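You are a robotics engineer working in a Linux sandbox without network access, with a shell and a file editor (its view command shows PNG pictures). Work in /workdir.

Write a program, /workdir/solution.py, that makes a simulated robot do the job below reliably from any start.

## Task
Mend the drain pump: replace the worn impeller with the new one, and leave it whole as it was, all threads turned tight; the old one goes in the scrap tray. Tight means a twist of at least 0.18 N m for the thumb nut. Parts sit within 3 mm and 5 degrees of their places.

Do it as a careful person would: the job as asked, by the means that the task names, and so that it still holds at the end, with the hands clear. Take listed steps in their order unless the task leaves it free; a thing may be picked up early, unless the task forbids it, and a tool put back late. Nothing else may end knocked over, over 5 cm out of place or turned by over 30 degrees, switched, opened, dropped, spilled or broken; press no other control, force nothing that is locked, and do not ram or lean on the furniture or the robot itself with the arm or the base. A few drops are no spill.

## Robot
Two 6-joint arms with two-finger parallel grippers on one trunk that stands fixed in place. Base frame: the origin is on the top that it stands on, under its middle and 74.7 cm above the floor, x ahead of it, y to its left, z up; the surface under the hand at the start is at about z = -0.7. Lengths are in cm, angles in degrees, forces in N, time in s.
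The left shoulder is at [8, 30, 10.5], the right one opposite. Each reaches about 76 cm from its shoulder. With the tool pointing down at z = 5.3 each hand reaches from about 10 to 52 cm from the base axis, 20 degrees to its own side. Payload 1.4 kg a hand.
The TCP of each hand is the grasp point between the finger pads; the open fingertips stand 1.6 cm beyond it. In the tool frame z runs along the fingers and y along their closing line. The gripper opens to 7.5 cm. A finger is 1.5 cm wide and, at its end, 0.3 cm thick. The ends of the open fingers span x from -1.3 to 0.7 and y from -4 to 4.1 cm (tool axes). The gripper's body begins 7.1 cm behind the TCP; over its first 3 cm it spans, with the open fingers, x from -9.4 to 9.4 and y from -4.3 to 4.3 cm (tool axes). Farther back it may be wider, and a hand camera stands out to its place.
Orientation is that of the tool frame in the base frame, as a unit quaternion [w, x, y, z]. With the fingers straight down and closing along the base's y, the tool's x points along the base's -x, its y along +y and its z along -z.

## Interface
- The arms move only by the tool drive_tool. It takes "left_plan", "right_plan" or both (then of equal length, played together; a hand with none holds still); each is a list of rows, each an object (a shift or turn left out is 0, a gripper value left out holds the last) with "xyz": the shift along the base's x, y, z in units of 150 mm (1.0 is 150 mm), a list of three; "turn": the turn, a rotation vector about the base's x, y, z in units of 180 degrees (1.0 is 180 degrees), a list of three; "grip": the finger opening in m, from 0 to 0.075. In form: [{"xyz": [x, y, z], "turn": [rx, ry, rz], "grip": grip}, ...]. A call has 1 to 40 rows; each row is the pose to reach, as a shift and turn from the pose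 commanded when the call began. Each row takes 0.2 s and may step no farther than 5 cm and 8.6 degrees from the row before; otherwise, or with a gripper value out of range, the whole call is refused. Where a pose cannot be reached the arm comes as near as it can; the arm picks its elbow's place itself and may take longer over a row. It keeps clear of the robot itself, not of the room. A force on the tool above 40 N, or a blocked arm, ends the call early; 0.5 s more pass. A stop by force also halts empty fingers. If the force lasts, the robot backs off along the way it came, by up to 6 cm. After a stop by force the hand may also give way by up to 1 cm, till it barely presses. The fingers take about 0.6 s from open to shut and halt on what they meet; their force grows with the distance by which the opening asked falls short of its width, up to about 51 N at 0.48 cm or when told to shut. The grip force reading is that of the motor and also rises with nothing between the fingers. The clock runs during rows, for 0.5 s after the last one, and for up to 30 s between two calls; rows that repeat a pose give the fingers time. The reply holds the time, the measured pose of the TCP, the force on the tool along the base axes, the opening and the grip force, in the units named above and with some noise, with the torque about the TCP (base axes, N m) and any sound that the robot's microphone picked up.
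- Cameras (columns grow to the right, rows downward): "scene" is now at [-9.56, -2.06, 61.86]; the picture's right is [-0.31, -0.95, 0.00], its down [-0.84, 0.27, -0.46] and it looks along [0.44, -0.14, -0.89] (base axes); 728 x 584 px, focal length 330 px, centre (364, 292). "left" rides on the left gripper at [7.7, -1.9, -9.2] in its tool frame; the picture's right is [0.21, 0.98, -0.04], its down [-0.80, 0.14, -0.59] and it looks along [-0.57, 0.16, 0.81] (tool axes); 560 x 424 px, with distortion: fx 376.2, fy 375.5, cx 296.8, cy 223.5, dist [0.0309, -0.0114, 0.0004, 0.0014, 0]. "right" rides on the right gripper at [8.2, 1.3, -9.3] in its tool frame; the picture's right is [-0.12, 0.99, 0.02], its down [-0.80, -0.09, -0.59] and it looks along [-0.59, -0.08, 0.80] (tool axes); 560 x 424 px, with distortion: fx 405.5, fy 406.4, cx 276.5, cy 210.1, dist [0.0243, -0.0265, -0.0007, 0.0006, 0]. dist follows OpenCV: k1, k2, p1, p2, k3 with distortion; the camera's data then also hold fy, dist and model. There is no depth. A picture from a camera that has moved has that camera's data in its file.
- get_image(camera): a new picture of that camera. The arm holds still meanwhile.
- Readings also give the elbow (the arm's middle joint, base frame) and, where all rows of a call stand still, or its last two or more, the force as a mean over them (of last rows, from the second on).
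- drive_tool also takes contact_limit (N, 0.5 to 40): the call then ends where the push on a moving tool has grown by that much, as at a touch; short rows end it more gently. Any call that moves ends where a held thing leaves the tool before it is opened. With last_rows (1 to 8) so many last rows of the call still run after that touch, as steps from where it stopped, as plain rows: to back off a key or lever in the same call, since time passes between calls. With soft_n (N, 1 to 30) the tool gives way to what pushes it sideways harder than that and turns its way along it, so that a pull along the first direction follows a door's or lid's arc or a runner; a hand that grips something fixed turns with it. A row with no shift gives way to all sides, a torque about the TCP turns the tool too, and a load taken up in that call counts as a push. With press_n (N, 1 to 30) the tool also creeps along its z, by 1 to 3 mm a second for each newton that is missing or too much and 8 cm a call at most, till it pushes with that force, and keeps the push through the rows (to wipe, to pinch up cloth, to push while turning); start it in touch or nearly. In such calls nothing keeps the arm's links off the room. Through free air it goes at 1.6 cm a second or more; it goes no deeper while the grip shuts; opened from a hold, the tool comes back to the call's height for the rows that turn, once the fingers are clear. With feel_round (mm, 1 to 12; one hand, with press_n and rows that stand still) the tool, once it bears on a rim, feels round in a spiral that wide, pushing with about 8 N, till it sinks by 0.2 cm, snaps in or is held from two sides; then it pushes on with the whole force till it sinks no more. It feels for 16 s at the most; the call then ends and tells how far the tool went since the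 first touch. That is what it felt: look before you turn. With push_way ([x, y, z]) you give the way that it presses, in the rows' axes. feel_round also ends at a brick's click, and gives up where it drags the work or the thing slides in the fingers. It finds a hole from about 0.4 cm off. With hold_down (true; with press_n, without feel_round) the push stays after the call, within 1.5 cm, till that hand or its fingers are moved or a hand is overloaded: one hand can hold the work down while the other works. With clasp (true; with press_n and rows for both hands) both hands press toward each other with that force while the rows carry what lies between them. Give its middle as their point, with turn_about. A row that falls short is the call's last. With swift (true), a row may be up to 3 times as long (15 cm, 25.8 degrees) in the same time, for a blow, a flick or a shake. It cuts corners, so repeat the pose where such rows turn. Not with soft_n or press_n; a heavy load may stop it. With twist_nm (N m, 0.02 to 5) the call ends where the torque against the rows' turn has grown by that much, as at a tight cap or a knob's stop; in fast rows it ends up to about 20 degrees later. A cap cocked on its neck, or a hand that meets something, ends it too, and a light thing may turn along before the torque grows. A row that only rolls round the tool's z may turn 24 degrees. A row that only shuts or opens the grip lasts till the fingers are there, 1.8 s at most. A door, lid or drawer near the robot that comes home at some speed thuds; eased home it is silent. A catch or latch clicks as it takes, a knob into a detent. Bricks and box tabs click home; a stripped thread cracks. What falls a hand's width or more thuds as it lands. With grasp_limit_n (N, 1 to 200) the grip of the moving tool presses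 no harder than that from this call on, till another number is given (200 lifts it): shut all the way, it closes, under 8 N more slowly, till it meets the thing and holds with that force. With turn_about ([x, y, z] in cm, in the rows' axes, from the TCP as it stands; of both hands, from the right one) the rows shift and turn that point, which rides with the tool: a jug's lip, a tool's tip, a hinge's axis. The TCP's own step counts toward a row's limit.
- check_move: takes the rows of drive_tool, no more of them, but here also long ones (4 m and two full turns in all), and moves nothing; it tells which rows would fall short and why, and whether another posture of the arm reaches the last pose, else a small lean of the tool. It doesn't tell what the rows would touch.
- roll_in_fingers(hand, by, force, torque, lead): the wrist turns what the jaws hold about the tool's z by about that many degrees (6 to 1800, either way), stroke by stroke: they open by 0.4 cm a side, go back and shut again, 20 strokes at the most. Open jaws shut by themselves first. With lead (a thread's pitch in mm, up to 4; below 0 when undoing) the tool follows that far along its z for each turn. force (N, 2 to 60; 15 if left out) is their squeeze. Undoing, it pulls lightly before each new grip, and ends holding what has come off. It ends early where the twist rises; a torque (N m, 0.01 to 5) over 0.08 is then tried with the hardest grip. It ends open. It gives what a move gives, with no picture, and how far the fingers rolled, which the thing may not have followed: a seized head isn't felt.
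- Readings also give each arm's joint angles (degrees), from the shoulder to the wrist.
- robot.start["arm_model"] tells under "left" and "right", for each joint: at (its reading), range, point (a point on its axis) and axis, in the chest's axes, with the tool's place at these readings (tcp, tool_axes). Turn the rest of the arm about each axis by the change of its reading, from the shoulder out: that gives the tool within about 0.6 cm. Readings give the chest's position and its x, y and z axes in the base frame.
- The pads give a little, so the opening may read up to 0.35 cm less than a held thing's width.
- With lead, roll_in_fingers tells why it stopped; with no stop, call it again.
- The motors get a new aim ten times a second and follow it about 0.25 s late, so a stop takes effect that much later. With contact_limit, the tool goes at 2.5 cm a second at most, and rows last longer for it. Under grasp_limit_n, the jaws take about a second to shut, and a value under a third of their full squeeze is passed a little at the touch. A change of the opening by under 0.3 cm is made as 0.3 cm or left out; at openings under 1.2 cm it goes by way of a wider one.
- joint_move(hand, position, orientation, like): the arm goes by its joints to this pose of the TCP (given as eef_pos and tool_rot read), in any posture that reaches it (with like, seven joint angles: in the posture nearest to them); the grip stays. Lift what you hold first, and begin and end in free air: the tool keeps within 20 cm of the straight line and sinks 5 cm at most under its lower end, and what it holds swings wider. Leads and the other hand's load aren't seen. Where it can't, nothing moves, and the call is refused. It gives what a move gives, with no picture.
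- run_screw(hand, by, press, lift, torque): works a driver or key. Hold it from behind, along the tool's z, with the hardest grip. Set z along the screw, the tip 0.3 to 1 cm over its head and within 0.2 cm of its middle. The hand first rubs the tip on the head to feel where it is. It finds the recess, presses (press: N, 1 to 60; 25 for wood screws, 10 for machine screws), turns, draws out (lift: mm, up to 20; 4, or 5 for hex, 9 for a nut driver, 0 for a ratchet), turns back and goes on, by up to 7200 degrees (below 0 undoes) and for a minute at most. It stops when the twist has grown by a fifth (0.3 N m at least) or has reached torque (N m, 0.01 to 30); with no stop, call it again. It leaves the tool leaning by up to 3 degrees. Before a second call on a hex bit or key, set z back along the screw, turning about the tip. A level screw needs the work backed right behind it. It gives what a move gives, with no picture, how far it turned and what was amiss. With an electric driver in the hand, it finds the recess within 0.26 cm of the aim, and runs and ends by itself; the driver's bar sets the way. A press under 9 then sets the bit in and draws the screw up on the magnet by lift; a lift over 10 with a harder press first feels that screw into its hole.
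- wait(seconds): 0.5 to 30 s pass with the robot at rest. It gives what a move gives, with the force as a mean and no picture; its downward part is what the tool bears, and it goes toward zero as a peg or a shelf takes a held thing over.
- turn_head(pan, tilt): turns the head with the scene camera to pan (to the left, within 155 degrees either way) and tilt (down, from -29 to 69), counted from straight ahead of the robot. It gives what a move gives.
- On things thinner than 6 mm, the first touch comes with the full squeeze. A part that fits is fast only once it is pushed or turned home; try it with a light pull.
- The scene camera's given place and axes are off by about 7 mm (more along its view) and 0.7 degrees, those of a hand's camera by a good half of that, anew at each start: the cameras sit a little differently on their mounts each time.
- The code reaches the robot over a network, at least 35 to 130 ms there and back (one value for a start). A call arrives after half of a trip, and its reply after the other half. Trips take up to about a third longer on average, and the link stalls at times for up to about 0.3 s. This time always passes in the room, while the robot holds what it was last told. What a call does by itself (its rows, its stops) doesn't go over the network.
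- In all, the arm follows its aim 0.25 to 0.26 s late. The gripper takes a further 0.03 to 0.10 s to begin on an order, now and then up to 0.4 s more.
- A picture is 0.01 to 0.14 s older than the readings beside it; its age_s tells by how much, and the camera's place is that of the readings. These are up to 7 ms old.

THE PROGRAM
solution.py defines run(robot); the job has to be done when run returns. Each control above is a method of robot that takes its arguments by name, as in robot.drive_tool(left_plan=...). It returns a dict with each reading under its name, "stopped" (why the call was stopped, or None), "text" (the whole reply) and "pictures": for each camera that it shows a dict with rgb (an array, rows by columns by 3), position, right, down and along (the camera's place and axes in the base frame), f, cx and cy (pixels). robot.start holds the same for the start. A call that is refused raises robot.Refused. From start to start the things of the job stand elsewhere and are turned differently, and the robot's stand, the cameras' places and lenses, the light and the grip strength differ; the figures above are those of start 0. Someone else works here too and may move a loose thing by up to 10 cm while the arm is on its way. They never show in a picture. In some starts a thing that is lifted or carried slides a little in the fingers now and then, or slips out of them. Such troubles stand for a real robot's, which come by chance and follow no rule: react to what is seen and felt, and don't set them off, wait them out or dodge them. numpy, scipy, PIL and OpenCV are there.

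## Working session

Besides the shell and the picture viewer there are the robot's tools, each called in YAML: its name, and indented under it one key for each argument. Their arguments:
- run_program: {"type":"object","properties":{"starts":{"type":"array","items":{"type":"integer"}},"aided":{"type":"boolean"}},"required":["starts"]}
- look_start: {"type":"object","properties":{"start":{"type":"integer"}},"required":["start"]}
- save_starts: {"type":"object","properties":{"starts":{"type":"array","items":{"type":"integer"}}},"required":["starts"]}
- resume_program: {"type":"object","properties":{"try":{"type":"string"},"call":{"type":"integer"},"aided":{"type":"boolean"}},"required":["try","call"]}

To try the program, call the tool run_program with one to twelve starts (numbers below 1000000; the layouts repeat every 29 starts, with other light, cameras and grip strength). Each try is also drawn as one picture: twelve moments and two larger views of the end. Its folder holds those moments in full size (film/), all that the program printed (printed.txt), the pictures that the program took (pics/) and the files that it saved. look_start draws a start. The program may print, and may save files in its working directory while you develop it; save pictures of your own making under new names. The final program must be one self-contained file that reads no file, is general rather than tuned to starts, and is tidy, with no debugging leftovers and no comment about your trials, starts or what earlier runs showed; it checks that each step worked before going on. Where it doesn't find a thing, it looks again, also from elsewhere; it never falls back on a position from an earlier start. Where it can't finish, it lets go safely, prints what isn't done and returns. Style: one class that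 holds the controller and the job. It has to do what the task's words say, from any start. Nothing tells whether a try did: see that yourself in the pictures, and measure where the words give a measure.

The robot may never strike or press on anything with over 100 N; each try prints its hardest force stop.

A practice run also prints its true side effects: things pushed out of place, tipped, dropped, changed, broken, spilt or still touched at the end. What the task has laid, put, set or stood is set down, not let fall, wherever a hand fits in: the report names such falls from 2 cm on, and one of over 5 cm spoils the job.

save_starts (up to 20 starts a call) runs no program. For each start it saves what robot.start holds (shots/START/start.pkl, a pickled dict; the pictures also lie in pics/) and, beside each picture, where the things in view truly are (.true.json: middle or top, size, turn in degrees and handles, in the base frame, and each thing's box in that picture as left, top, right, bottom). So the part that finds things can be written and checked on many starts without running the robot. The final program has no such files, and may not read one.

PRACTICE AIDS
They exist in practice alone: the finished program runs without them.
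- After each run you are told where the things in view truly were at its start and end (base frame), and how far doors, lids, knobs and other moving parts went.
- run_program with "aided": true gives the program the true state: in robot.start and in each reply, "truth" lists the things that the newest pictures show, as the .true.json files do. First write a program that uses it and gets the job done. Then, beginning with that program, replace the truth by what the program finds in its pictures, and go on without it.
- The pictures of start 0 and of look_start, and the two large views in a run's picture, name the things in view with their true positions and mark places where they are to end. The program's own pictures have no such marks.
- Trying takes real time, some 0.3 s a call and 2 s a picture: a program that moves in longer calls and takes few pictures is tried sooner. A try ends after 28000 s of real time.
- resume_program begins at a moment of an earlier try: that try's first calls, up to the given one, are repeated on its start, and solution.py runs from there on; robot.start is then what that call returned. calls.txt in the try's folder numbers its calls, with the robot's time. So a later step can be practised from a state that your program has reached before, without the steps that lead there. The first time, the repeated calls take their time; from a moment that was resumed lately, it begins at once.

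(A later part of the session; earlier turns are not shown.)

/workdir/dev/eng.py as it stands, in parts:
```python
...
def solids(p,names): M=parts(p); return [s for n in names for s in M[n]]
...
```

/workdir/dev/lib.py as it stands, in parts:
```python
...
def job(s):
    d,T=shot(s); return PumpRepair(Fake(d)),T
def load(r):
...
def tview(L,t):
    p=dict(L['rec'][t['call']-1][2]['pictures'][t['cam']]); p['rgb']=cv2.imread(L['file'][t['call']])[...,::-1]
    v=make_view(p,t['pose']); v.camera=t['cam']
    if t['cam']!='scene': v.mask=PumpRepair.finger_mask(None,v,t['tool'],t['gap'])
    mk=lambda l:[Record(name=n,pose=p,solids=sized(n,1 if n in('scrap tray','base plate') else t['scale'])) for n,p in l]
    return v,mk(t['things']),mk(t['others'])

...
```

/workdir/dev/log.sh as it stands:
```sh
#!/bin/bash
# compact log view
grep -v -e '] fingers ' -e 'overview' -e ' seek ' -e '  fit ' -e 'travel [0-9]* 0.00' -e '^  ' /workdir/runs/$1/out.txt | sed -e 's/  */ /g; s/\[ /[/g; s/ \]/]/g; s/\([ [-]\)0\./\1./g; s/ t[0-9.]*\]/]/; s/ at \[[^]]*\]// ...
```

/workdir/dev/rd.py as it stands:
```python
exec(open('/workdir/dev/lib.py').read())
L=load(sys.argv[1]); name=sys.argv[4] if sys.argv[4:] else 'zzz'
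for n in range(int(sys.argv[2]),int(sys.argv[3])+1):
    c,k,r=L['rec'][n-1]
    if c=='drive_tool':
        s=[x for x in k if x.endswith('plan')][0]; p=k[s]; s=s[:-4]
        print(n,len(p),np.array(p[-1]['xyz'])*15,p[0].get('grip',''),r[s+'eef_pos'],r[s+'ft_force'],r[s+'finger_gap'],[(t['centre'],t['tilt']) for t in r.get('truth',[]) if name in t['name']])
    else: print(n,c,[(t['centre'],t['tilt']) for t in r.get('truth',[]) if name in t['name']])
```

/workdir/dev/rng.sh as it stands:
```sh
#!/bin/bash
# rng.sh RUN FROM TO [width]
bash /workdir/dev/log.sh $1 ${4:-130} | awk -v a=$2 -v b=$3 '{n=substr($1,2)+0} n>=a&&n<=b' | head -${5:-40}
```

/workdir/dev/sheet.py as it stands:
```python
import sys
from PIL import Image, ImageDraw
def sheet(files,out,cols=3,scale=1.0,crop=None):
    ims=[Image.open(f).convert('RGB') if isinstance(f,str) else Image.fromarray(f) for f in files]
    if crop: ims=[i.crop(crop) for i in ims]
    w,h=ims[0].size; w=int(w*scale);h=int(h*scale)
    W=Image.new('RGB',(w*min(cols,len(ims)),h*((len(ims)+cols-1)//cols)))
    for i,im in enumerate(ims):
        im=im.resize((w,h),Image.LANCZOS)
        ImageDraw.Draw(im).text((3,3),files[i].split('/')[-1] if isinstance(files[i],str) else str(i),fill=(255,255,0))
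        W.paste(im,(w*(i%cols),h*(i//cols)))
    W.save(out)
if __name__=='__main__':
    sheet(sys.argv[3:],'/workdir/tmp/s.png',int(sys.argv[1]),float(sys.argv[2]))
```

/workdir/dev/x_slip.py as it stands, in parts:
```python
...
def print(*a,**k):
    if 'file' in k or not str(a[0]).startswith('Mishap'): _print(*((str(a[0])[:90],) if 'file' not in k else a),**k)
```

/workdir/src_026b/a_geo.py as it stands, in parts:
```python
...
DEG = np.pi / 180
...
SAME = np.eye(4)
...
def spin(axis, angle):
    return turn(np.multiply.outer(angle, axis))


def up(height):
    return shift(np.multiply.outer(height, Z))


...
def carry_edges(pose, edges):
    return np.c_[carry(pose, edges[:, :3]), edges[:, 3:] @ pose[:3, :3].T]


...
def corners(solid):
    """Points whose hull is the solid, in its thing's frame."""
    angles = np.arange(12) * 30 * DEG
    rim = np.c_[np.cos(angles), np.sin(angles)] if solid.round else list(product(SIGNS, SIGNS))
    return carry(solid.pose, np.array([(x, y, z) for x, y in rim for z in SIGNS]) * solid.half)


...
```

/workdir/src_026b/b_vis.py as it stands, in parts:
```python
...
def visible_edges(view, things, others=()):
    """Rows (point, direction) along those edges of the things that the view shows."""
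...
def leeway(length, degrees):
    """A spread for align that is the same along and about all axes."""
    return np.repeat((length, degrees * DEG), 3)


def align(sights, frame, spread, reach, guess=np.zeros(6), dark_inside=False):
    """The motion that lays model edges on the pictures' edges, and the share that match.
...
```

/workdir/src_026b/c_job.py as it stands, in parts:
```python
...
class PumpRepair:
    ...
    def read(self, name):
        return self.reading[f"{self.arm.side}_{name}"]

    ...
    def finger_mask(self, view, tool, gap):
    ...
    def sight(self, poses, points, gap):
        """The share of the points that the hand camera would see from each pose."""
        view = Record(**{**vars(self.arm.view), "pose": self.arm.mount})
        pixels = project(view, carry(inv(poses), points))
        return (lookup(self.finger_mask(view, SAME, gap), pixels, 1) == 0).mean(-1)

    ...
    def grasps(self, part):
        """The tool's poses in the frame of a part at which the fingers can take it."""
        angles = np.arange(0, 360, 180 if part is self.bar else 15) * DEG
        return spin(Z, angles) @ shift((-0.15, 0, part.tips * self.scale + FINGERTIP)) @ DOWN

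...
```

```bash
cd /workdir && grep -n -B14 -A6 "MISHAP" runs/027_start102/out.txt | cut -c1-230 | head -50
```

```text
449-[325 t474.5]    fit clamp bar left 0.85 346 d [0.01 0.   0.03] [ 0.21 -0.28 -0.1 ] at [14.56 16.76 12.66] err [ 0.06 -0.14  0.06] yaw -90.1/-91.0 tilt 0.6/1
450-[325 t474.5] hold clamp bar 0.85 0.85 [-0.1   0.01  1.79] [ 0.37 -0.12] at [14.56 16.75 12.65] err [ 0.06 -0.15  0.05] yaw -90.1/-91.0 tilt 0.6/1
451-[325 t474.5]    fit pump left 0.80 236 d [-0.05 -0.1  -0.1 ] [-0.48 -0.3  -0.09]
452-[328 t476.1]    fit clamp bar left 0.82 347 d [ 0.01  0.02 -0.02] [-0.31 -0.07 -0.15] at [14.62 16.84 11.63] err [ 0.22 -0.06  0.13] yaw -90.1/-91.0 tilt 0.2/0
453-[328 t476.1]    fit clamp bar left 0.82 347 d [ 0.01  0.01 -0.03] [-0.3  -0.11 -0.15] at [14.62 16.83 11.63] err [ 0.22 -0.07  0.13] yaw -90.1/-91.0 tilt 0.2/0
454-[328 t476.1] hold clamp bar 0.82 0.82 [-0.08  0.01  1.81] [ 0.68 -0.19] at [14.62 16.84 11.63] err [ 0.22 -0.06  0.13] yaw -90.1/-91.0 tilt 0.2/0
455-[328 t476.1]    fit pump left 0.79 249 d [0.06 0.04 0.07] [-0.2  -0.15  0.14]
456-[328 t476.1] line up clamp bar [ 0.01 -0.04 -0.3 ] [-0.27  0.39 -0.16]
457-[329 t478.5] ease clamp bar 2.11 0.12 [-0.03  0.03  2.  ] [0.0, -0.3, 0.3]
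458-[330 t480.6] ease clamp bar 1.31 0.12 [-0.02 -0.03  1.16] [0.3, 0.5, -0.9]
459-[331 t482.8] ease clamp bar 0.51 0.12 [-0.01  0.03  0.34] [0.8, -0.3, 0.1]
460-[332 t485.1] ease clamp bar -0.29 0.12 [-0.01  0.06  0.01] [-2.0, -0.9, 5.4]
461-[333 t487.2] ease clamp bar -0.50 0.12 [ 0.    0.04 -0.02] [0.1, -1.4, 6.6]
462-[334 t488.0]   !! drive_tool ['stopped in row 1 (left hand): the force on the tool passed its limit at 40 N (the readings are from after the stop); the commanded pose is now the measured one']
463:[334 t488.0] MISHAP stopped in row 1 (left hand): the force on the tool passed its limit at 40 N (the readings are from after the stop); the commanded pose is now the measured one ['mount', 'let_go', 'drive'] [14.71 16.88  9.8
464-[336 t490.5] travel 0 0.00
465-[338 t491.5]    fit pump left 0.75 502 d [ 0.01  0.01 -0.01] [-0.27 -0.26  0.37]
466-[340 t493.0]    fit pump left 0.69 533 d [-0.01 -0.06  0.02] [-0.1  -0.01  0.05]
467-[343 t497.1]    fit clamp bar left 0.83 347 d [-0.    0.02 -0.02] [0.17 0.23 0.56] at [14.57 16.88 12.27] err [ 0.07 -0.12  0.17] yaw -89.8/-90.0 tilt 0.3/0
468-[343 t497.1]    fit clamp bar left 0.82 347 d [ 0.01 -0.01 -0.07] [-0.11 -0.16  0.45] at [14.58 16.86 12.22] err [ 0.08 -0.14  0.12] yaw -89.9/-90.0 tilt 0.2/0
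469-[343 t497.1] hold clamp bar 0.83 0.82 [-0.13 -0.    1.96] [0.03 0.17] at [14.57 16.88 12.27] err [ 0.07 -0.12  0.17] yaw -89.8/-90.0 tilt 0.3/0
```

```bash
cd /workdir && python dev/rd.py 027_start102 330 340 "clamp bar"; cat tmp/v4.py; python tmp/v4.py 027_start112:233,235,238,241,246,256
```

```text
330 8 [-0.   -0.01 -0.8 ]  [14.55, 17.07, 11.2] [0.3, 0.5, -0.9] 3.85 [([14.5, 16.9, 9.8], 0)]
331 8 [-0.   -0.01 -0.8 ]  [14.61, 17.06, 10.38] [0.8, -0.3, 0.1] 3.85 [([14.6, 17.0, 9.0], 0)]
332 8 [-0.   -0.01 -0.8 ]  [14.63, 17.06, 10.05] [-2.0, -0.9, 5.4] 3.85 [([14.5, 17.0, 8.7], 1)]
333 8 [-0.   -0.   -0.21]  [14.62, 17.04, 10.02] [0.1, -1.4, 6.6] 3.85 [([14.5, 17.0, 8.7], 1)]
334 1 [0.   0.01 0.35] 0.05409635233099147 [14.69, 17.06, 9.92] [0.8, -0.3, 1.1] 5.42 [([14.5, 16.9, 8.7], 0)]
335 1 [ 0. -0. -0.] 0.05409635233099147 [14.7, 17.06, 9.92] [-0.5, -0.7, 1.4] 5.42 [([14.5, 16.9, 8.7], 0)]
336 6 [0.   0.06 4.15]  [14.66, 17.22, 13.88] [-1.9, 1.7, -2.1] 5.42 [([14.5, 16.9, 8.7], 0)]
337 2 [-0.07  0.04 -0.14] 0.05409635233099147 [14.6, 17.18, 13.87] [-0.8, 1.2, 0.0] 5.42 [([14.5, 16.9, 8.7], 0)]
338 get_image [([14.5, 16.9, 8.7], 0)]
339 4 [-0.03  0.   -3.79]  [14.59, 17.11, 10.2] [-0.4, -1.0, 0.2] 5.42 [([14.5, 16.9, 8.7], 0)]
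340 get_image [([14.5, 16.9, 8.7], 0)]
exec(open('dev/lib.py').read())
ims=[]
for a in sys.argv[1:]:
    r,cs=a.split(':'); L=load(r)
    for c in map(int,cs.split(',')):
        c=min(L['file'],key=lambda n:abs(n-c)); ts=[t for t in L['tr'] if t['call']==c]
        if ts:
            t=max(ts,key=lambda t:t['match']+(t['things'][0][0]!='pump')); v,th,ot=tview(L,t); im=overlay(v,th,ot,k=2)
        else: im=cv2.resize(cv2.imread(L['file'][c])[...,::-1],None,fx=2,fy=2)
        cv2.putText(im,f'{r[9:]}:{c}',(10,40),0,1.3,(255,0,255),3); ims.append(im)
tile(ims,3 if len(ims)>4 else 2,520 if len(ims)>4 else 620)
```

```bash
cd /workdir && bash dev/rng.sh 027_start102 334 576 150 80 | grep -v "fit \|travel\|hold " | cut -c1-150 | head -70; grep -n "SHAPES = " -A42 src/a_geo.py
```

```text
[334] !! drive_tool ['stopped in row 1 (left hand): the force on the tool passed its limit at 40 N (the readings are from after the stop); the command
[334] MISHAP stopped in row 1 (left hand): the force on the tool passed its limit at 40 N (the readings are from after the stop); the commanded pose i
[348] line up clamp bar [-.01 -.06 .07] [-.52 .36 .05]
[349] ease clamp bar 2.11 .12 [.03 -.09 2.09] [-.4, -.8, -.1]
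[350] ease clamp bar 1.31 .12 [.03 -.07 1.31] [2.0, -1.9, 1.0]
[351] ease clamp bar .51 .12 [.01 -.06 .54] [1.4, -.5, .4]
[352] ease clamp bar -.29 .12 [.11 -.01 .09] [.2, -1.1, 1.7]
[353] ease clamp bar -.50 .12 [.12 -.03 .06] [-.3, -.6, 4.1]
[356] seated clamp bar .82 [-. -.03 .01] [-.79 -.09 -.29] err [.1 -. .1] yaw -90.1/-91.0 tilt .0/0
[356] === STEP thumb nut mount
[358] follow thumb nut .81 [-. .02 -.03] err [.23 -.01 -.03] yaw -79.6/-31.0 tilt .1/0
[362] follow thumb nut .80 [-.01 -.07 -.01] err [.21 -.08 -.04] yaw -79.7/-31.0 tilt .1/0
[371] line up thumb nut [-.08 -.04 .03] [-.45 .24 -.12]
[372] ease thumb nut .83 .12 [-.02 .03 1.33] [.0, .2, 3.9]
[375] line up thumb nut [.04 -.02 .07] [-.18 -. -.43]
[376] ease thumb nut .68 .20 [.04 .12 .73] [1.0, .6, .6]
[377] ease thumb nut .15 .12 [.14 .05 .44] [1.3, .0, 4.0]
[380] run .21 False .04
[383] run .42 False .03
[386] run .63 False .05
[389] run .84 False .06
[392] run 1.06 False .04
[395] run 1.27 False .06
[398] run 1.48 False .05
[401] run 1.69 False .10
[404] run 1.90 False .00
[407] run 2.11 False .01
[410] run 2.32 False .05
[413] run 2.53 False .02
[416] run 2.74 False .00
[419] run 2.96 False .05
[422] run 3.17 False .09
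[425] run 3.38 False .02
[428] run 3.59 False .05
[431] run 3.80 False .08
[434] run 4.01 False .03
[437] run 4.22 False .09
[440] run 4.43 False .07
[443] run 4.64 False .03
[446] run 4.86 False .08
[449] run 5.07 False .02
[452] run 5.28 False .05
[455] run 5.49 False .04
[458] run 5.70 False .07
[461] run 5.91 False .07
[464] run 6.12 False .17
[467] !! drive_tool ['stopped in row 4 (left hand): the torque grew by the amount asked; the commanded pose is now the measured one']
[467] run 6.33 True -.28
[485] tight [.26, .36, .43, .47] 17
[488] seated thumb nut .84 [-.06 .06 -.1] [-.9 -.03 -.01] err [.01 -.06 .15] yaw -90.1/-10.0 tilt .0/0
[488] === STEP thumb nut mount
[490] follow thumb nut .83 [.08 .01 -.05] err [.23 -.28 .02] yaw -79.4/-13.0 tilt .1/0
[495] follow thumb nut .77 [-.02 .03 .04] err [.21 -.25 .06] yaw -79.4/-13.0 tilt .2/0
[504] line up thumb nut [-.07 .08 .05] [-.46 .37 .43]
[505] ease thumb nut .83 .12 [-.1 -.03 1.36] [1.3, .5, 2.2]
[510] line up thumb nut [.08 -.01 -.06] [-.16 .45 .4]
[511] ease thumb nut .71 .20 [-. -. 1.32] [1.2, .9, 3.1]
[516] line up thumb nut [.06 -.05 -.] [-.17 .01 .63]
[517] ease thumb nut .67 .28 [.09 .09 .58] [-.3, -.1, .1]
[518] ease thumb nut .15 .12 [.12 .09 .46] [1.3, .1, 3.4]
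[521] run .68 False .08
[524] run 1.36 False .04
[527] run 2.03 False .02
[530] run 2.71 False .04
[533] run 3.39 False .09
[536] run 4.07 False .06
[539] run 4.74 False .05
[542] run 5.42 False .05
199:SHAPES = {
200-    "base plate": [box((-7.79, 7.79), (-7.19, 7.19), (-PLATE, -0.07), "top"),
201-                   *(circle(0.39, -0.02, a * 6.91, b * 6.31) for a in SIGNS for b in SIGNS)],
202-    "pump": [box((-3.03, 3.03), (-2.32, 2.69), (0, 2.55)),
203-             box((-2.65, 2.65), (2, 5.51), (0, 2.7), "top"),
204-             drum(3.72, (3.3, 3.92), edges="top"), drum(3.05, (3.9, 4.2), edges="top"),
205-             drum(0.29, (4.2, 7.24), edges="top side"),
206-             box((0.44, 3.12), (-5.71, -4.93), (0, 4.3)),
207-             *(box((x, x + 0.31), (-5.71, -4.93), (4.25, 5.86)) for x in (0.44, 2.81)),
208-             *(box((a * 3.3, a * 6.02), (-1.02, 1.02), (3.3, 3.7), "top") for a in SIGNS),
209-             *(drum(0.56, (3.7, 7), a * STUD, edges="side") for a in SIGNS),
210-             *(drum(0.28, (7, 9.18), a * STUD, edges="top side") for a in SIGNS)],
211-    "thumb nut": [drum(1.195, (0.56, 1.86)), drum(0.72, (0, 0.56)), circle(0.32, 1.86), circle(0.32, 0)],
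212-    "clamp bar": [box((-6.49, 6.49), (-2.04, 2.04), (0, 0.49)), circle(1.56, 0.49),
213-                  *(circle(0.36, 0.49, a * STUD) for a in SIGNS),
214-                  *(box((-3.15, 3.15), (a * 1.82, a * 2.03), (0.4, 1.3), "top") for a in SIGNS)],
215-    "housing": [drum(3.41, (0, 3.03)), drum(1.49, (3, 6.05), edges="top side"), circle(1.07, 6.05),
216-                drum(1, (1, 6.5), 1.78, 1.47, "top side", spin(X, 90 * DEG))],
217-    "shaft clip": [drum(0.74, (0, 1.24)), circle(0.63, 1.38), circle(0.32, 0)],
218-    "worn impeller": IMPELLER,
219-    "new impeller": IMPELLER,
220-    "scrap tray": [box((-6.5, 6.5), (-5, 5), (0, TRAY_FLOOR), ""),
221-                   *(box((-6.5, 6.5), (a * 4.7, a * 5), (0, 3), "top") for a in SIGNS),
222-                   *(box((a * 6.2, a * 6.5), (-5, 5), (0, 3), "top") for a in SIGNS)],
223-    "leaflet": [box((-21, 21), (0, 0.2), (0, 30.6), pose=spin(X, -30 * DEG)),
224-                box((-21, 21), (-0.7, 18.6), (0, 0.5), "")],
225-    "trunk": [drum(6, (-1, 2)), drum(4.6, (0, 5)), drum(2.4, (0, 36), pose=spin(Y, -15 * DEG)),
226-              *(drum(4.2, (0, 9), 6, a * 30) for a in SIGNS)],
227-    "foot plates": [box((1.6, 10.4), (a * 18.9, a * 41.1), (-1, 0), "top") for a in SIGNS],
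228-}
229-TABLE = box((-200, 200), (-200, 200), (-50, 0), "")
230-
231-
232-def sized(name, scale=1.0):
233-    """The solids of a thing at its size."""
234-    return [Record(round=solid.round, half=solid.half * scale, edges=solid.edges,
235-                   pose=shift(place(solid.pose) * (scale - 1)) @ solid.pose)
236-            for solid in SHAPES[name]]
237-
238-
239-def lumps(balls):
240-    """A thing made of a drum round each ball."""
241-    return Record(solids=[drum(radius, (z - radius, z + radius), x, y) for x, y, z, radius in balls],
```

View /workdir/tmp/s.png

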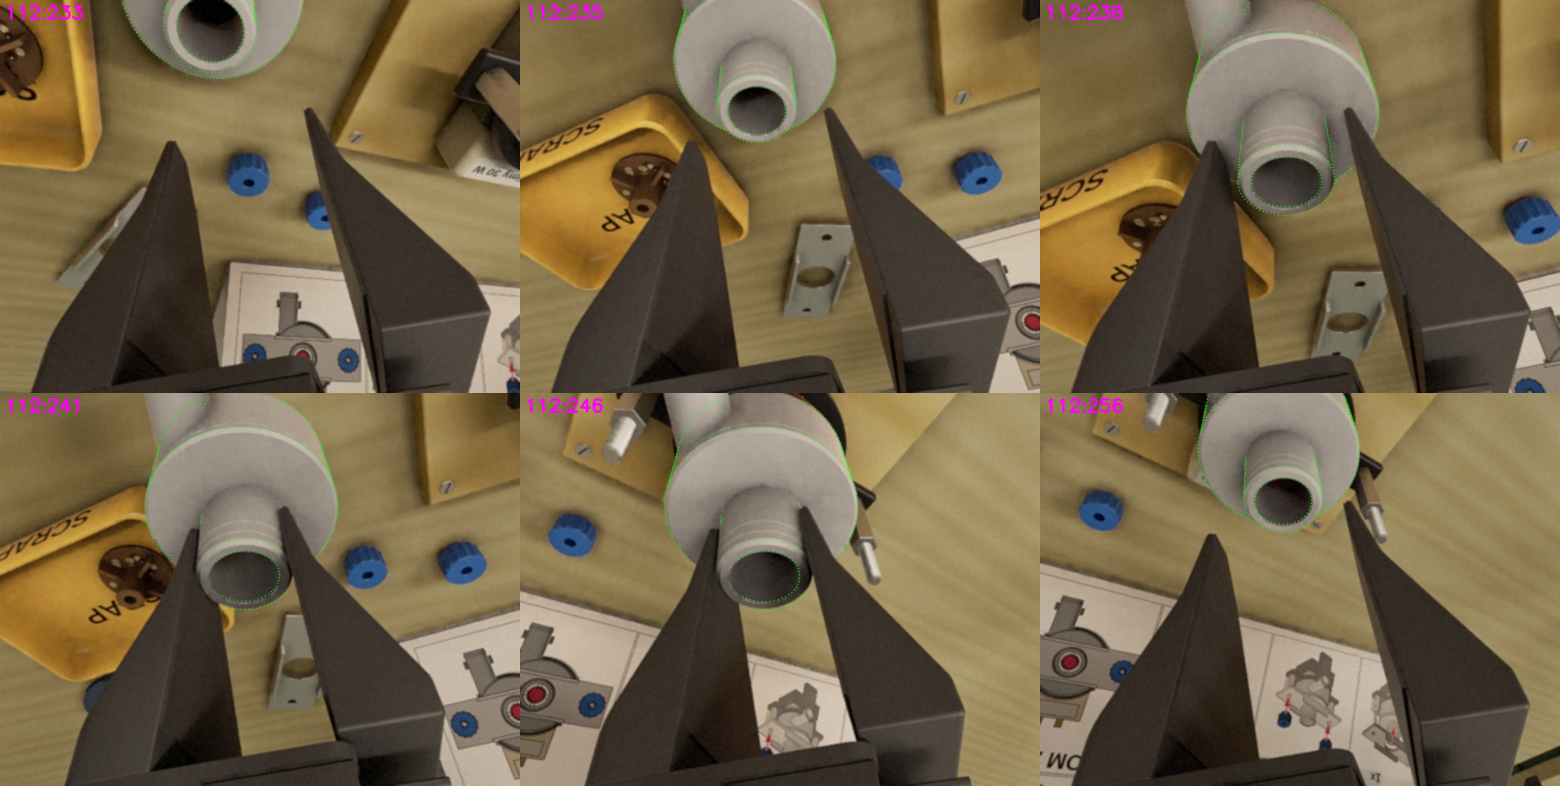

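```bash
cd /workdir && grep -h -o "passed its limit at [0-9]* N" runs/*/out.txt | sort | uniq -c; grep -l "passed its limit" runs/*/out.txt; sed -n 333,337p runs/027_start102/calls.txt | cut -c1-300; sed -n 1,150p src/b_vis.py
```

```text
      7 passed its limit at 40 N
      2 passed its limit at 47 N
runs/024_start17/out.txt
runs/025_start3/out.txt
runs/026_start4/out.txt
runs/027_start102/out.txt
333 487.2 s drive_tool
334 488.0 s drive_tool
335 488.8 s drive_tool
336 490.5 s drive_tool
337 491.5 s drive_tool
# ---------------------------------------------------------------- pictures

def camera_pose(picture):
    left, _, right = np.linalg.svd(np.c_[picture["right"], picture["down"], picture["along"]])
    pose = shift(picture["position"])
    pose[:3, :3] = left @ right
    return pose


def make_view(picture, pose):
    """A picture with its camera; mask marks the pixels that the robot covers."""
    image = cv2.GaussianBlur(np.asarray(picture["rgb"], np.float32), (0, 0), 0.6)
    return Record(image=image, pose=pose, mask=np.zeros(image.shape[:2], np.uint8),
                  focal=np.array([picture["f"], picture.get("fy", picture["f"])], float),
                  centre=np.array([picture["cx"], picture["cy"]], float),
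                  lens=np.array(picture.get("dist", np.zeros(5)), float))


def project(view, points):
    local = carry(inv(view.pose), points)
    x, y = np.clip(np.moveaxis(local[..., :2] / np.maximum(local[..., 2:], 0.1), -1, 0), -20, 20)
    k1, k2, p1, p2, _ = view.lens
    square = np.minimum(x * x + y * y, 1.5)
    gain = 1 + k1 * square + k2 * square ** 2 + 2 * (p1 * y + p2 * x)
    return np.stack([x * gain + p2 * square, y * gain + p1 * square], -1) * view.focal + view.centre


def unproject(view, pixel, height):
    """The point at this height that a pixel shows."""
    flat = np.array([[(pixel - view.centre) / view.focal]], float)
    ray = view.pose[:3, :3] @ np.r_[cv2.undistortPoints(flat, np.eye(3), view.lens).ravel(), 1]
    return place(view.pose) + ray * (height - view.pose[2, 3]) / min(ray[2], -0.05)


def pixels_per_cm(view, point):
    return view.focal[0] / max(carry(inv(view.pose), [point])[0, 2], 1)


def lookup(layer, pixels, outside=0):
    """The values of a picture-sized layer at the pixels."""
    column, row = np.moveaxis(np.rint(pixels).astype(int), -1, 0)
    inside = (column > 2) & (row > 2) & (column < layer.shape[1] - 3) & (row < layer.shape[0] - 3)
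    return np.where(inside, layer[row * inside, column * inside], outside)


def support(views, points):
    """How much the clues of each view speak for a thing at the points."""
    return np.array([lookup(view.clues, project(view, points)) for view in views])


def fill_hull(layer, pixels):
    cv2.fillConvexPoly(layer, cv2.convexHull(np.rint(pixels * 8).astype(np.int32)), 1, shift=3)


def grown(layer, pixels):
    return cv2.dilate(layer.astype(np.uint8), np.ones((2 * int(pixels) + 1,) * 2, np.uint8))


def silhouette(view, things):
    layer = np.zeros_like(view.mask)
    for thing in things:
        for solid in thing.solids:
            points = carry(thing.pose, corners(solid))
            depth = carry(inv(view.pose), points)[:, 2:] - 1
            ahead = depth[:, 0] > 0
            share = depth[ahead, None] / (depth[ahead, None] - depth[~ahead])
            cut = points[ahead, None] + share * (points[~ahead] - points[ahead, None])
            if ahead.any():
                fill_hull(layer, project(view, np.vstack([points[ahead], *cut])))
    return layer


def visible_edges(view, things, others=()):
    """Rows (point, direction) along those edges of the things that the view shows."""
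    eye, rows = place(view.pose), []
    step = (6 if len(things) > 1 else 3.5) / pixels_per_cm(view, place(things[0].pose))
    for thing in things:
        for solid in thing.solids:
            frame = thing.pose @ solid.pose
            rows.append(carry_edges(frame, edge_points(solid, carry(inv(frame), [eye])[0], step)))
    rows = np.vstack(rows)
    rows = rows[lookup(view.mask, project(view, rows[:, :3]), 1) == 0]
    return rows[~hidden(rows[:, :3], eye, [*things, *others])]


def nearest_edges(image, pixels, normals, reach, dark_inside):
    """How far along each normal the picture has an edge, and a weight for its strength."""
    steps = np.arange(-int(4 * reach) - 2, int(4 * reach) + 3) / 2
    lines = pixels[:, None] + steps[:, None] * normals[:, None]
    across = (normals[:, ::-1] * (1, -1))[:, None]
    profile = np.mean([cv2.remap(image, np.float32(lines + k * across), None, cv2.INTER_LINEAR,
                                 borderMode=cv2.BORDER_REPLICATE) for k in (-1.2, 0, 1.2)], axis=0)
    change = profile[:, 2:] - profile[:, :-2]
    slope = norm(change, axis=2)
    before, here, after, steps = slope[:, :-2], slope[:, 1:-1], slope[:, 2:], steps[2:-2]
    peak = (here >= after) & (here > before) & (here > 4)
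    if dark_inside:
        behind = np.pad(profile.max(2), ((0, 0), (3, 0)), "edge")[:, :len(steps)]
        peak &= (change.sum(2)[:, 1:-1] > 0) & (behind < 70)
    best = (peak * np.sqrt(here) * np.exp(-0.5 * (steps / reach) ** 2)).argmax(1)
    before, here, after, peak = (v[np.arange(len(best)), best] for v in (before, here, after, peak))
    between = 0.25 * (before - after) / np.minimum(before - 2 * here + after, -1e-6)
    return peak * (steps[best] + between), peak * np.minimum(here / 15, 1)


def edge_misfit(view, edges, frame, state, reach, dark_inside):
    """Rows (slopes by the state, offset, weight) of the model's edges against the picture's."""
    motion = shift(state[:3]) @ turn(state[3:])
    points = carry(motion, edges[:, :3])
    pixels = project(view, carry(frame, points))
    flow = np.stack([project(view, carry(frame, points + 0.01 * axis)) - pixels for axis in (X, Y, Z)], 1)
    tangents = np.einsum("nk,nkp->np", edges[:, 3:] @ motion[:3, :3].T, flow)
    normals = tangents[:, ::-1] * (-1, 1) / (norm(tangents, axis=1)[:, None] + 1e-12)
    offset, weight = nearest_edges(view.image, pixels, normals, reach, dark_inside)
    pull = np.einsum("nkp,np->nk", flow, normals) / 0.01
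    return np.c_[pull, np.cross(points - state[:3], pull), offset, weight]


def leeway(length, degrees):
    """A spread for align that is the same along and about all axes."""
    return np.repeat((length, degrees * DEG), 3)


def align(sights, frame, spread, reach, guess=np.zeros(6), dark_inside=False):
    """The motion that lays model edges on the pictures' edges, and the share that match.

    sights are pairs of a view and the edges that it shows, given in frame; spread is the size
    to be expected of the shift along and the turn about frame's axes; reach is how many
    pixels off the edges may lie at first.
    """
    sights = [(view, edges) for view, edges in sights if len(edges) >= 12]
    if not sights:
        return SAME, 0.0
    state, stiffness = np.array(guess, float), np.diag(1 / np.square(spread))
    for width in [*np.geomspace(reach, 1.5, 2 + int(2.2 * np.log(reach / 1.5))), 1.5]:
        rows = np.vstack([edge_misfit(*sight, frame, state, width, dark_inside) for sight in sights])
        slopes, offset, weight, change = rows[:, :6], rows[:, 6], rows[:, 7], np.zeros(6)
        for tolerance in np.array([0.8, 0.8, 0.4, 0.4, 0.4]) * width:
            trust = slopes.T * weight / (1 + ((slopes @ change - offset) / tolerance) ** 2)
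            trust /= width ** 2
            change = np.linalg.solve(trust @ slopes + stiffness, trust @ offset - stiffness @ state)
        state += change
    match = np.mean(weight * np.exp(-0.5 * (slopes @ change - offset) ** 2))
    return frame @ shift(state[:3]) @ turn(state[3:]) @ inv(frame), match


def finger_edges(gap):
    """Rows (point, direction) along the outline of both fingers, in the tool frame."""
    rows = np.vstack([along(a, b, 0.3 if norm(a - b) > 1 else 0.13)
                      for a, b in zip(FINGER, FINGER[1:])]) + (0, gap / 2, 0, 0, 0, 0)
```

```bash
cd /workdir && cat dev/lib.py; cat dev/ed.py
```

```text
import sys,json,glob,pickle,time
sys.path.insert(0,'/workdir/dev')
from sheet import sheet
exec(''.join(open(f).read() for f in sorted(glob.glob('/workdir/src/*.py'))))
np.set_printoptions(precision=2,suppress=True,linewidth=200)
def shot(s):
    d=pickle.load(open(f'/workdir/shots/{s}/start.pkl','rb')); T=json.load(open(glob.glob(f'/workdir/shots/{s}/pics/*scene.true.json')[0]))
    T=T if isinstance(T,list) else T['things']
    return d,{t['name']:t for t in T}
def yawof(p): return np.arctan2(p[1,0],p[0,0])/DEG
def overlay(view,things,others=(),k=2,col=(0,255,0),im=None,gamma=.8):
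    if im is None: im=cv2.resize((255*(view.image/255)**gamma).astype(np.uint8),None,fx=k,fy=k,interpolation=cv2.INTER_CUBIC)
    for u in project(view,visible_edges(view,things,others)[:,:3]): cv2.circle(im,tuple(np.round((u+.5)*k-.5).astype(int).tolist()),1 if k>1 else 0,col,-1)
    return im
class Fake:
    class Refused(Exception): pass
    def __init__(s,d): s.start=d
    def get_image(s,camera): return {'pictures':s.start['pictures']}
PumpRepair.note=PumpRepair.trace=lambda *a:None
def job(s):
    d,T=shot(s); return PumpRepair(Fake(d)),T
def load(r):
    L=pickle.load(open(f'/workdir/runs/{r}/log.pkl','rb')); last=None; tr=L['truth']; L['read']={}; L['tru']={}
    files=[f for f in sorted(glob.glob(f'/workdir/runs/{r}/pics/*.png'),key=lambda f:int(f.split('/')[-1].split('_')[0])) if '/000_' not in f]; L['file']={}
    for n,(c,k,rep) in enumerate(L['rec'],1):
        if 'left_eef_pos' in rep: last=rep
        if rep.get('truth'): tr=rep['truth']
        if c=='get_image' and files: L['file'][n]=files.pop(0)
        L['read'][n]=last; L['tru'][n]=tr
    return L
def rpose(rep,side):
    p=shift(rep[side+'_eef_pos']); p[:3,:3]=Rotation.from_quat(np.roll(rep[side+'_tool_rot'],-1)).as_matrix(); return p
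def centre(name,scale):
    p=np.vstack([corners(s) for s in sized(name,scale)]); return (p.min(0)+p.max(0))/2
def tview(L,t):
    p=dict(L['rec'][t['call']-1][2]['pictures'][t['cam']]); p['rgb']=cv2.imread(L['file'][t['call']])[...,::-1]
    v=make_view(p,t['pose']); v.camera=t['cam']
    if t['cam']!='scene': v.mask=PumpRepair.finger_mask(None,v,t['tool'],t['gap'])
    mk=lambda l:[Record(name=n,pose=p,solids=sized(n,1 if n in('scrap tray','base plate') else t['scale'])) for n,p in l]
    return v,mk(t['things']),mk(t['others'])

def true_scale(L):
    S={}
    for n in L['tru']:
        for t in L['tru'][n]: S.setdefault(t['name'],t.get('size'))
    a=np.array([S['clamp bar'][0],S['pump housing'][1]]); b=np.array([13,9.89])
    return (((a-.05)/b).max()+((a+.05)/b).min())/2
def crop(L,t,half=70,k=4,ov=True):
    v,th,ot=tview(L,t); im=overlay(v,th,ot,k=k) if ov else cv2.resize((255*(v.image/255)**.8).astype(np.uint8),None,fx=k,fy=k,interpolation=cv2.INTER_CUBIC)
    c=project(v,carry(th[0].pose,[centre(th[0].name,t['scale'])]))[0]
    im=cv2.copyMakeBorder(im,half*k,half*k,half*k,half*k,0); x,y=np.clip(c*k,0,np.array(im.shape[1::-1])-2*half*k).astype(int)
    im=im[y:y+2*half*k,x:x+2*half*k].copy(); cv2.putText(im,f"{t['call']} {t['match']:.2f}",(5,20),0,.6,(255,255,0),2); return im
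def tile(ims,n,w=420,f='tmp/s.png'):
    ims=[cv2.resize(i,(w,w*i.shape[0]//i.shape[1]),interpolation=cv2.INTER_AREA) for i in ims]; h=max(i.shape[0] for i in ims)
    ims=[cv2.copyMakeBorder(i,0,h-i.shape[0],0,0,0) for i in ims]; ims+=[0*ims[0]]*(-len(ims)%n)
    cv2.imwrite('/workdir/'+f,np.vstack([np.hstack(ims[i:i+n]) for i in range(0,len(ims),n)])[...,::-1])
_cmp=lambda *a:''
import traceback as _tb
class Stop(Exception): pass
class Replay(Fake):
    def __init__(s,run,until):
        s.L=load(run); s.n=0; s.until=until; s.start=s.L.get('start') or shot(int(run.split('start')[1]))[0]
    def nxt(s,c):
        if s.n>=s.until: raise Stop
        s.n+=1; c0,k,r=s.L['rec'][s.n-1]; assert c==c0,(s.n,c,c0); r=dict(r)
        if c=='get_image': r['pictures']={a:dict(p,rgb=cv2.imread(s.L['file'][s.n])[...,::-1]) for a,p in r['pictures'].items()}
        return r
    def get_image(s,**k): return s.nxt('get_image')
    def __getattr__(s,c): return lambda **k:s.nxt(c)
def replay(run,until):
    j=PumpRepair(Replay(run,until))
    try: j.run()
    except Stop: pass
    return j
def drops(pat='024_*'):
    for f in sorted(glob.glob(f'/workdir/runs/{pat}/drops.pkl')):
        r=f.split('/')[-2]; L=load(r)
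        for d in pickle.load(open(f,'rb')):
            j=PumpRepair(Fake(L['start'])); j.set_scale(L['scale']); j.table.pose=up(L['pump'][2,3]-PLATE); j.bare=L['bare']; j.wood=d['wood']; j.walls=d['walls']; j.rim=d['rim']; j.strangers=d['strangers']
            for a,b in zip(j.arms,L['arms']): a.errors,a.anchor,a.mount=b.errors,b.anchor,b.mount
            j.arm=j.arms[d['arm']=='right']
            al=[j.leaflet,j.tray,j.pump,j.plate,*j.parts]
            for n,p,s in d['things']:
                t=[t for t in al if t.name==n and t.pose is None][0]; t.pose,t.solids=p,s
            for t in j.parts:
                if t.pose is None or t.pose[2,3]<3: t.where='table'
            part=[t for t in al if t.name==d['name']][0]; part.last_seen=d['last']; part.where='fallen'; views=[]
            for c,cam,pose,m in d['views']:
                p=dict(L['rec'][c-1][2]['pictures'][cam]); p['rgb']=cv2.imread(L['file'][c])[...,::-1]; v=make_view(p,pose); v.camera=cam; v.call=c; v.reading=L['read'][c]
                v.mask=np.unpackbits(m).reshape(v.mask.shape); views.append(v)
            j.reading=L['read'][c]; j.arm.command=j.read_pose(j.arm)
            yield r,j,part,views,d['truth'][0]
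def searches(pat):
    for f in sorted(glob.glob(f'/workdir/runs/{pat}/searches.pkl')):
        r=f.split('/')[-2]; L=load(r)
        for d in pickle.load(open(f,'rb')):
            if not d['views']: continue
            j=PumpRepair.__new__(PumpRepair); vars(j).update(d['state']); part=d['thing']; views=[]
            for t in (j.pump,*j.parts): t.solids=sized(t.name,j.scale)
            for c,cam,pose,m in d['views']:
                p=dict(L['rec'][c-1][2]['pictures'][cam]); p['rgb']=cv2.imread(L['file'][c])[...,::-1]; v=make_view(p,pose); v.camera=cam; v.call=c; v.reading=L['read'][c]
                v.mask=np.unpackbits(m).reshape(v.mask.shape); views.append(v)
            tw=[carry(t.pose,[centre(t.name,j.scale)])[0] for t in j.things() if t.name==part.name]; T=None
            for n in range(d['call']+1,max(L['tru'])):
                c=[t for t in L['tru'][n] if part.name in t['name'] and 'centre' in t and all(norm(x-t['centre'])>1.5 for x in tw)]
                if c and L['rec'][n-1][0]=='get_image': T=c[0]; break
            yield f"{r[:3]}/{r[9:]}@{d['call']}",j,part,views,T
class Ed:
    def __init__(s,f): s.f='/workdir/src/'+f; s.c=open(s.f).read()
    def rep(s,a,b,n=1):
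        assert s.c.count(a)>=1,a
        assert n==0 or s.c.count(a)==n,(s.c.count(a),a)
        s.c=s.c.replace(a,b)
    def cut(s,a,b,new):
        i=s.c.index(a); j=s.c.index(b,i+1) if b else len(s.c); s.c=s.c[:i]+new+s.c[j:]
    def fn(s,name,new):
        import re
        m=re.search(r'^( *)def '+name+r'\(',s.c,re.M); ind=m.group(1)
        e=re.compile(r'^ {0,%d}[^ \n]'%len(ind),re.M).search(s.c,s.c.index('\n',m.end()))
        j=e.start() if e else len(s.c); tail=s.c[m.start():j]; tail=tail[len(tail.rstrip('\n')):]
        s.c=s.c[:m.start()]+(new.strip('\n')+tail if new else '')+s.c[j:]
    def save(s): open(s.f,'w').write(s.c)
G,V,J=Ed('a_geo.py'),Ed('b_vis.py'),Ed('c_job.py')
def save(): G.save();V.save();J.save()
```

```bash
cd /workdir && cat > tmp/fs.py <<'E'
exec(open('dev/lib.py').read())
for r in ['024_start17','025_start3','026_start4','027_start102']:
    L=load(r); k0=0
    for n,(c,k,rep) in enumerate(L['rec'],1):
        if rep.get('stopped') and 'limit' in rep['stopped']:
            k0+=1
            if k0>2: break
            for m in (n-1,n):
                c,k,rep=L['rec'][m-1]
                if c!='drive_tool': print(r,m,c); continue
                s=[x for x in k if x.endswith('plan')][0]; p=k[s]; s=s[:-4]
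                print(r,m,rep['time_s'],len(p),np.array(p[-1]['xyz'])*15,p[0].get('grip',''),rep[s+'eef_pos'],rep[s+'ft_force'],rep[s+'wrist_torque'],rep[s+'finger_gap'],rep[s+'finger_force'],(rep['stopped'] or '')[11:18],(rep['stopped'] or '')[68:80])
E
python tmp/fs.py
```

```text
024_start17 137 get_image
024_start17 138 261.2 1 [ 0. -0. -0.] 0.0 [18.7, -16.34, 14.03] [0.9, 0.3, 2.9] [-0.06, 0.02, 0.01] 0.35 0.1 row 1 ( t at 40 N (t
025_start3 65 get_image
025_start3 66 152.0 4 [-0.06 -0.   -3.47]  [27.62, 27.33, 1.31] [1.1, -0.8, 0.5] [0.03, 0.03, -0.02] 2.39 51.2 row 4 (  at 40 N (th
026_start4 423 805.2 2 [-0.02  1.69 -0.68]  [19.21, -11.83, 6.07] [-2.4, -14.1, 10.0] [-0.08, 0.13, -0.03] 5.77 5.8  
026_start4 424 806.4 2 [-0.36  0.3  -0.63]  [19.25, -11.84, 6.24] [-2.4, -0.3, 1.7] [-0.01, -0.16, -0.28] 5.77 5.6 row 2 ( t at 47 N (t
026_start4 465 901.2 3 [ 0.17  1.98 -1.16]  [19.27, -13.27, 6.23] [0.2, -2.5, 3.4] [-0.07, -0.05, -0.13] 5.67 0.0  
026_start4 466 902.2 2 [ 0.14  1.7  -0.65]  [19.35, -12.69, 6.29] [-0.6, 1.6, 0.4] [-0.04, -0.04, -0.01] 5.67 0.0 row 2 ( t at 40 N (t
027_start102 333 487.2 8 [-0.   -0.   -0.21]  [14.62, 17.04, 10.02] [0.1, -1.4, 6.6] [0.14, 0.1, 0.07] 3.85 51.3  
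027_start102 334 488.0 1 [0.   0.01 0.35] 0.05409635233099147 [14.69, 17.06, 9.92] [0.8, -0.3, 1.1] [0.03, 0.04, 0.0] 5.42 0.1 row 1 (  at 40 N (th
```

```bash
cd /workdir && grep -n -A5 "def let_go" src_025/c_job.py; grep -n "return self.rise" src_025/c_job.py; cat > tmp/ol.py <<'E'
exec(open('dev/lib.py').read())
j,T=job(0)
h=j.housing; h.pose=SAME
out=Record(name='outlet',solids=h.solids[-1:],pose=SAME)
for j.arm in j.arms:
  for z,gap in ((0,2.8),(4.3,4.4)):
    row=[];row2=[]
    for g in j.grasps(h):
        tool=up(z)@g
        v=Record(**{**vars(j.arm.view),'pose':tool@j.arm.mount}); v.mask=j.finger_mask(v,tool,gap)
        row.append(len(visible_edges(v,[out],[h])))
        row2.append(int(100*j.sight(tool[None],corners(out.solids[0]),gap)[0]))
    print(j.arm.side,z,row); print('      ',row2)
E
python tmp/ol.py; grep -n -A14 "def hidden" src/a_geo.py src/b_vis.py; grep -n -A8 "def corners" src/a_geo.py
```

```text
961:    def let_go(self, part, where):
962-        self.held, part.where = None, where
963-        self.grip(self.opening(part))
964-        self.rise(part.free)
965-
966-    def sight_in(self, part):
1033:                return self.rise(0.4 * steps + 0.3)
left 0 [62, 65, 67, 85, 87, 87, 87, 87, 87, 70, 69, 70, 69, 68, 66, 60, 28, 2, 14, 29, 12, 22, 41, 56]
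       [100, 70, 87, 100, 100, 100, 100, 100, 100, 100, 100, 100, 100, 100, 100, 100, 66, 45, 79, 83, 54, 70, 100, 100]
left 4.3 [52, 54, 57, 70, 71, 71, 63, 61, 71, 57, 57, 57, 57, 56, 55, 47, 39, 36, 43, 42, 34, 29, 39, 49]
       [100, 100, 100, 100, 100, 100, 87, 83, 100, 100, 100, 100, 100, 100, 100, 95, 83, 91, 100, 100, 87, 66, 100, 100]
right 0 [58, 64, 67, 70, 89, 91, 83, 47, 57, 71, 74, 73, 73, 73, 70, 69, 64, 28, 12, 30, 21, 4, 23, 43]
       [100, 100, 79, 87, 100, 100, 87, 50, 62, 83, 100, 100, 100, 100, 100, 100, 100, 62, 58, 87, 66, 50, 70, 100]
right 4.3 [52, 55, 57, 60, 75, 68, 37, 32, 32, 41, 50, 62, 63, 62, 60, 59, 44, 40, 30, 46, 45, 41, 32, 44]
       [100, 100, 100, 100, 100, 87, 50, 50, 50, 58, 83, 100, 100, 100, 100, 100, 95, 70, 87, 100, 100, 91, 66, 100]
src/a_geo.py:269:def hidden(points, eye, things):
src/a_geo.py-270-    """Which points lie behind one of the things, seen from eye."""
src/a_geo.py-271-    behind = np.zeros(len(points), bool)
src/a_geo.py-272-    for thing in things:
src/a_geo.py-273-        for solid in thing.solids:
src/a_geo.py-274-            half = solid.half - 0.03
src/a_geo.py-275-            if half[2] < 0:
src/a_geo.py-276-                continue
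src/a_geo.py-277-            frame = inv(thing.pose @ solid.pose)
src/a_geo.py-278-            start = carry(frame, points)
src/a_geo.py-279-            way = carry(frame, [eye]) - start + 1e-9
src/a_geo.py-280-            near, far = np.sort([(-half - start) / way, (half - start) / way], axis=0)
src/a_geo.py-281-            if solid.round:
src/a_geo.py-282-                a, b = (way[:, :2] ** 2).sum(1), (start * way)[:, :2].sum(1)
src/a_geo.py-283-                c = (start[:, :2] ** 2).sum(1) - half[0] ** 2
245:def corners(solid):
246-    """Points whose hull is the solid, in its thing's frame."""
247-    angles = np.arange(12) * 30 * DEG
248-    rim = np.c_[np.cos(angles), np.sin(angles)] if solid.round else list(product(SIGNS, SIGNS))
249-    return carry(solid.pose, np.array([(x, y, z) for x, y in rim for z in SIGNS]) * solid.half)
250-
251-
252-def clearance(balls, things):
253-    """The least distance of each set of balls from the things; below 0 where they overlap."""
```

```bash
cd /workdir && cat > tmp/ol2.py <<'E'
exec(open('dev/lib.py').read())
R=[]
for d in sorted(glob.glob('runs/02[57]_start*')):
    r=d.split('/')[-1]; L=load(r); seen=set()
    for t in L['tr'][::-1]:
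        if t['things'][0][0]!='housing' or t['call'] in seen or t['match']<.5: continue
        seen.add(t['call']); v,th,ot=tview(L,t); h=th[0]; P=h.pose; row=[]
        for dy in (0,10,-10,20,-20,35,-35,90,180):
            h.pose=P@spin(Z,dy*DEG); out=Record(solids=h.solids[-1:],pose=h.pose)
            e=visible_edges(v,[out],[h,*ot])
            m=align([(v,carry_edges(inv(h.pose),e))],h.pose,leeway(0.03,0.5),2)[1]
            row.append((len(e),m))
        R.append((r,t['call'],np.array(row)))
        if row[0][1]<.5: print(r,t['call'],row[0],round(t['match'],2))
A=np.array([x[2] for x in R if x[0]!='027_start112'])
print(len(A),'n',np.percentile(A[:,0,0],[0,5,25,50]),'true',np.percentile(A[A[:,0,0]>25,0,1],[0,2,10,50]))
for i in range(1,9): print(i,np.percentile(A[A[:,i,0]>25,i,1],[50,90,98,100]))
E
OMP_NUM_THREADS=1 python tmp/ol2.py
```

```text
025_start1 250 (5, 0.0) 0.82
025_start1 231 (5, 0.0) 0.83
025_start1 145 (9, 0.0) 0.81
025_start23 379 (9, 0.0) 0.87
025_start23 361 (9, 0.0) 0.84
025_start23 139 (10, 0.0) 0.85
025_start6 249 (42, np.float64(0.3728383333605733)) 0.69
025_start6 147 (42, np.float64(0.38776520016753835)) 0.68
027_start103 151 (0, 0.0) 0.8
027_start103 145 (11, 0.0) 0.78
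027_start103 142 (11, 0.0) 0.8
027_start104 258 (0, 0.0) 0.83
027_start104 240 (0, 0.0) 0.78
027_start104 154 (0, 0.0) 0.8
027_start106 255 (0, 0.0) 0.81
027_start106 238 (0, 0.0) 0.78
027_start106 151 (1, 0.0) 0.77
027_start109 249 (0, 0.0) 0.83
027_start109 243 (7, 0.0) 0.83
027_start109 240 (7, 0.0) 0.77
027_start109 238 (8, 0.0) 0.83
027_start109 235 (8, 0.0) 0.82
027_start109 232 (0, 0.0) 0.84
027_start109 145 (0, 0.0) 0.86
027_start109 139 (10, 0.0) 0.83
027_start109 136 (11, 0.0) 0.8
027_start112 256 (0, 0.0) 0.81
027_start112 250 (10, 0.0) 0.7
027_start112 246 (10, 0.0) 0.69
027_start112 243 (10, 0.0) 0.67
027_start112 241 (10, 0.0) 0.72
027_start112 238 (10, 0.0) 0.71
027_start112 235 (0, 0.0) 0.85
027_start112 233 (0, 0.0) 0.8
027_start112 151 (0, 0.0) 0.85
027_start112 145 (10, 0.0) 0.82
027_start112 142 (9, 0.0) 0.75
208 n [ 0.    5.   28.75 64.5 ] true [0.37 0.63 0.73 0.82]
1 [0.13 0.24 0.28 0.33]
2 [0.08 0.15 0.19 0.24]
3 [0.09 0.2  0.26 0.31]
4 [0.1  0.2  0.3  0.32]
5 [0.1  0.21 0.35 0.38]
6 [0.08 0.17 0.22 0.24]
7 [0.07 0.2  0.32 0.38]
8 [0.08 0.19 0.28 0.32]
```

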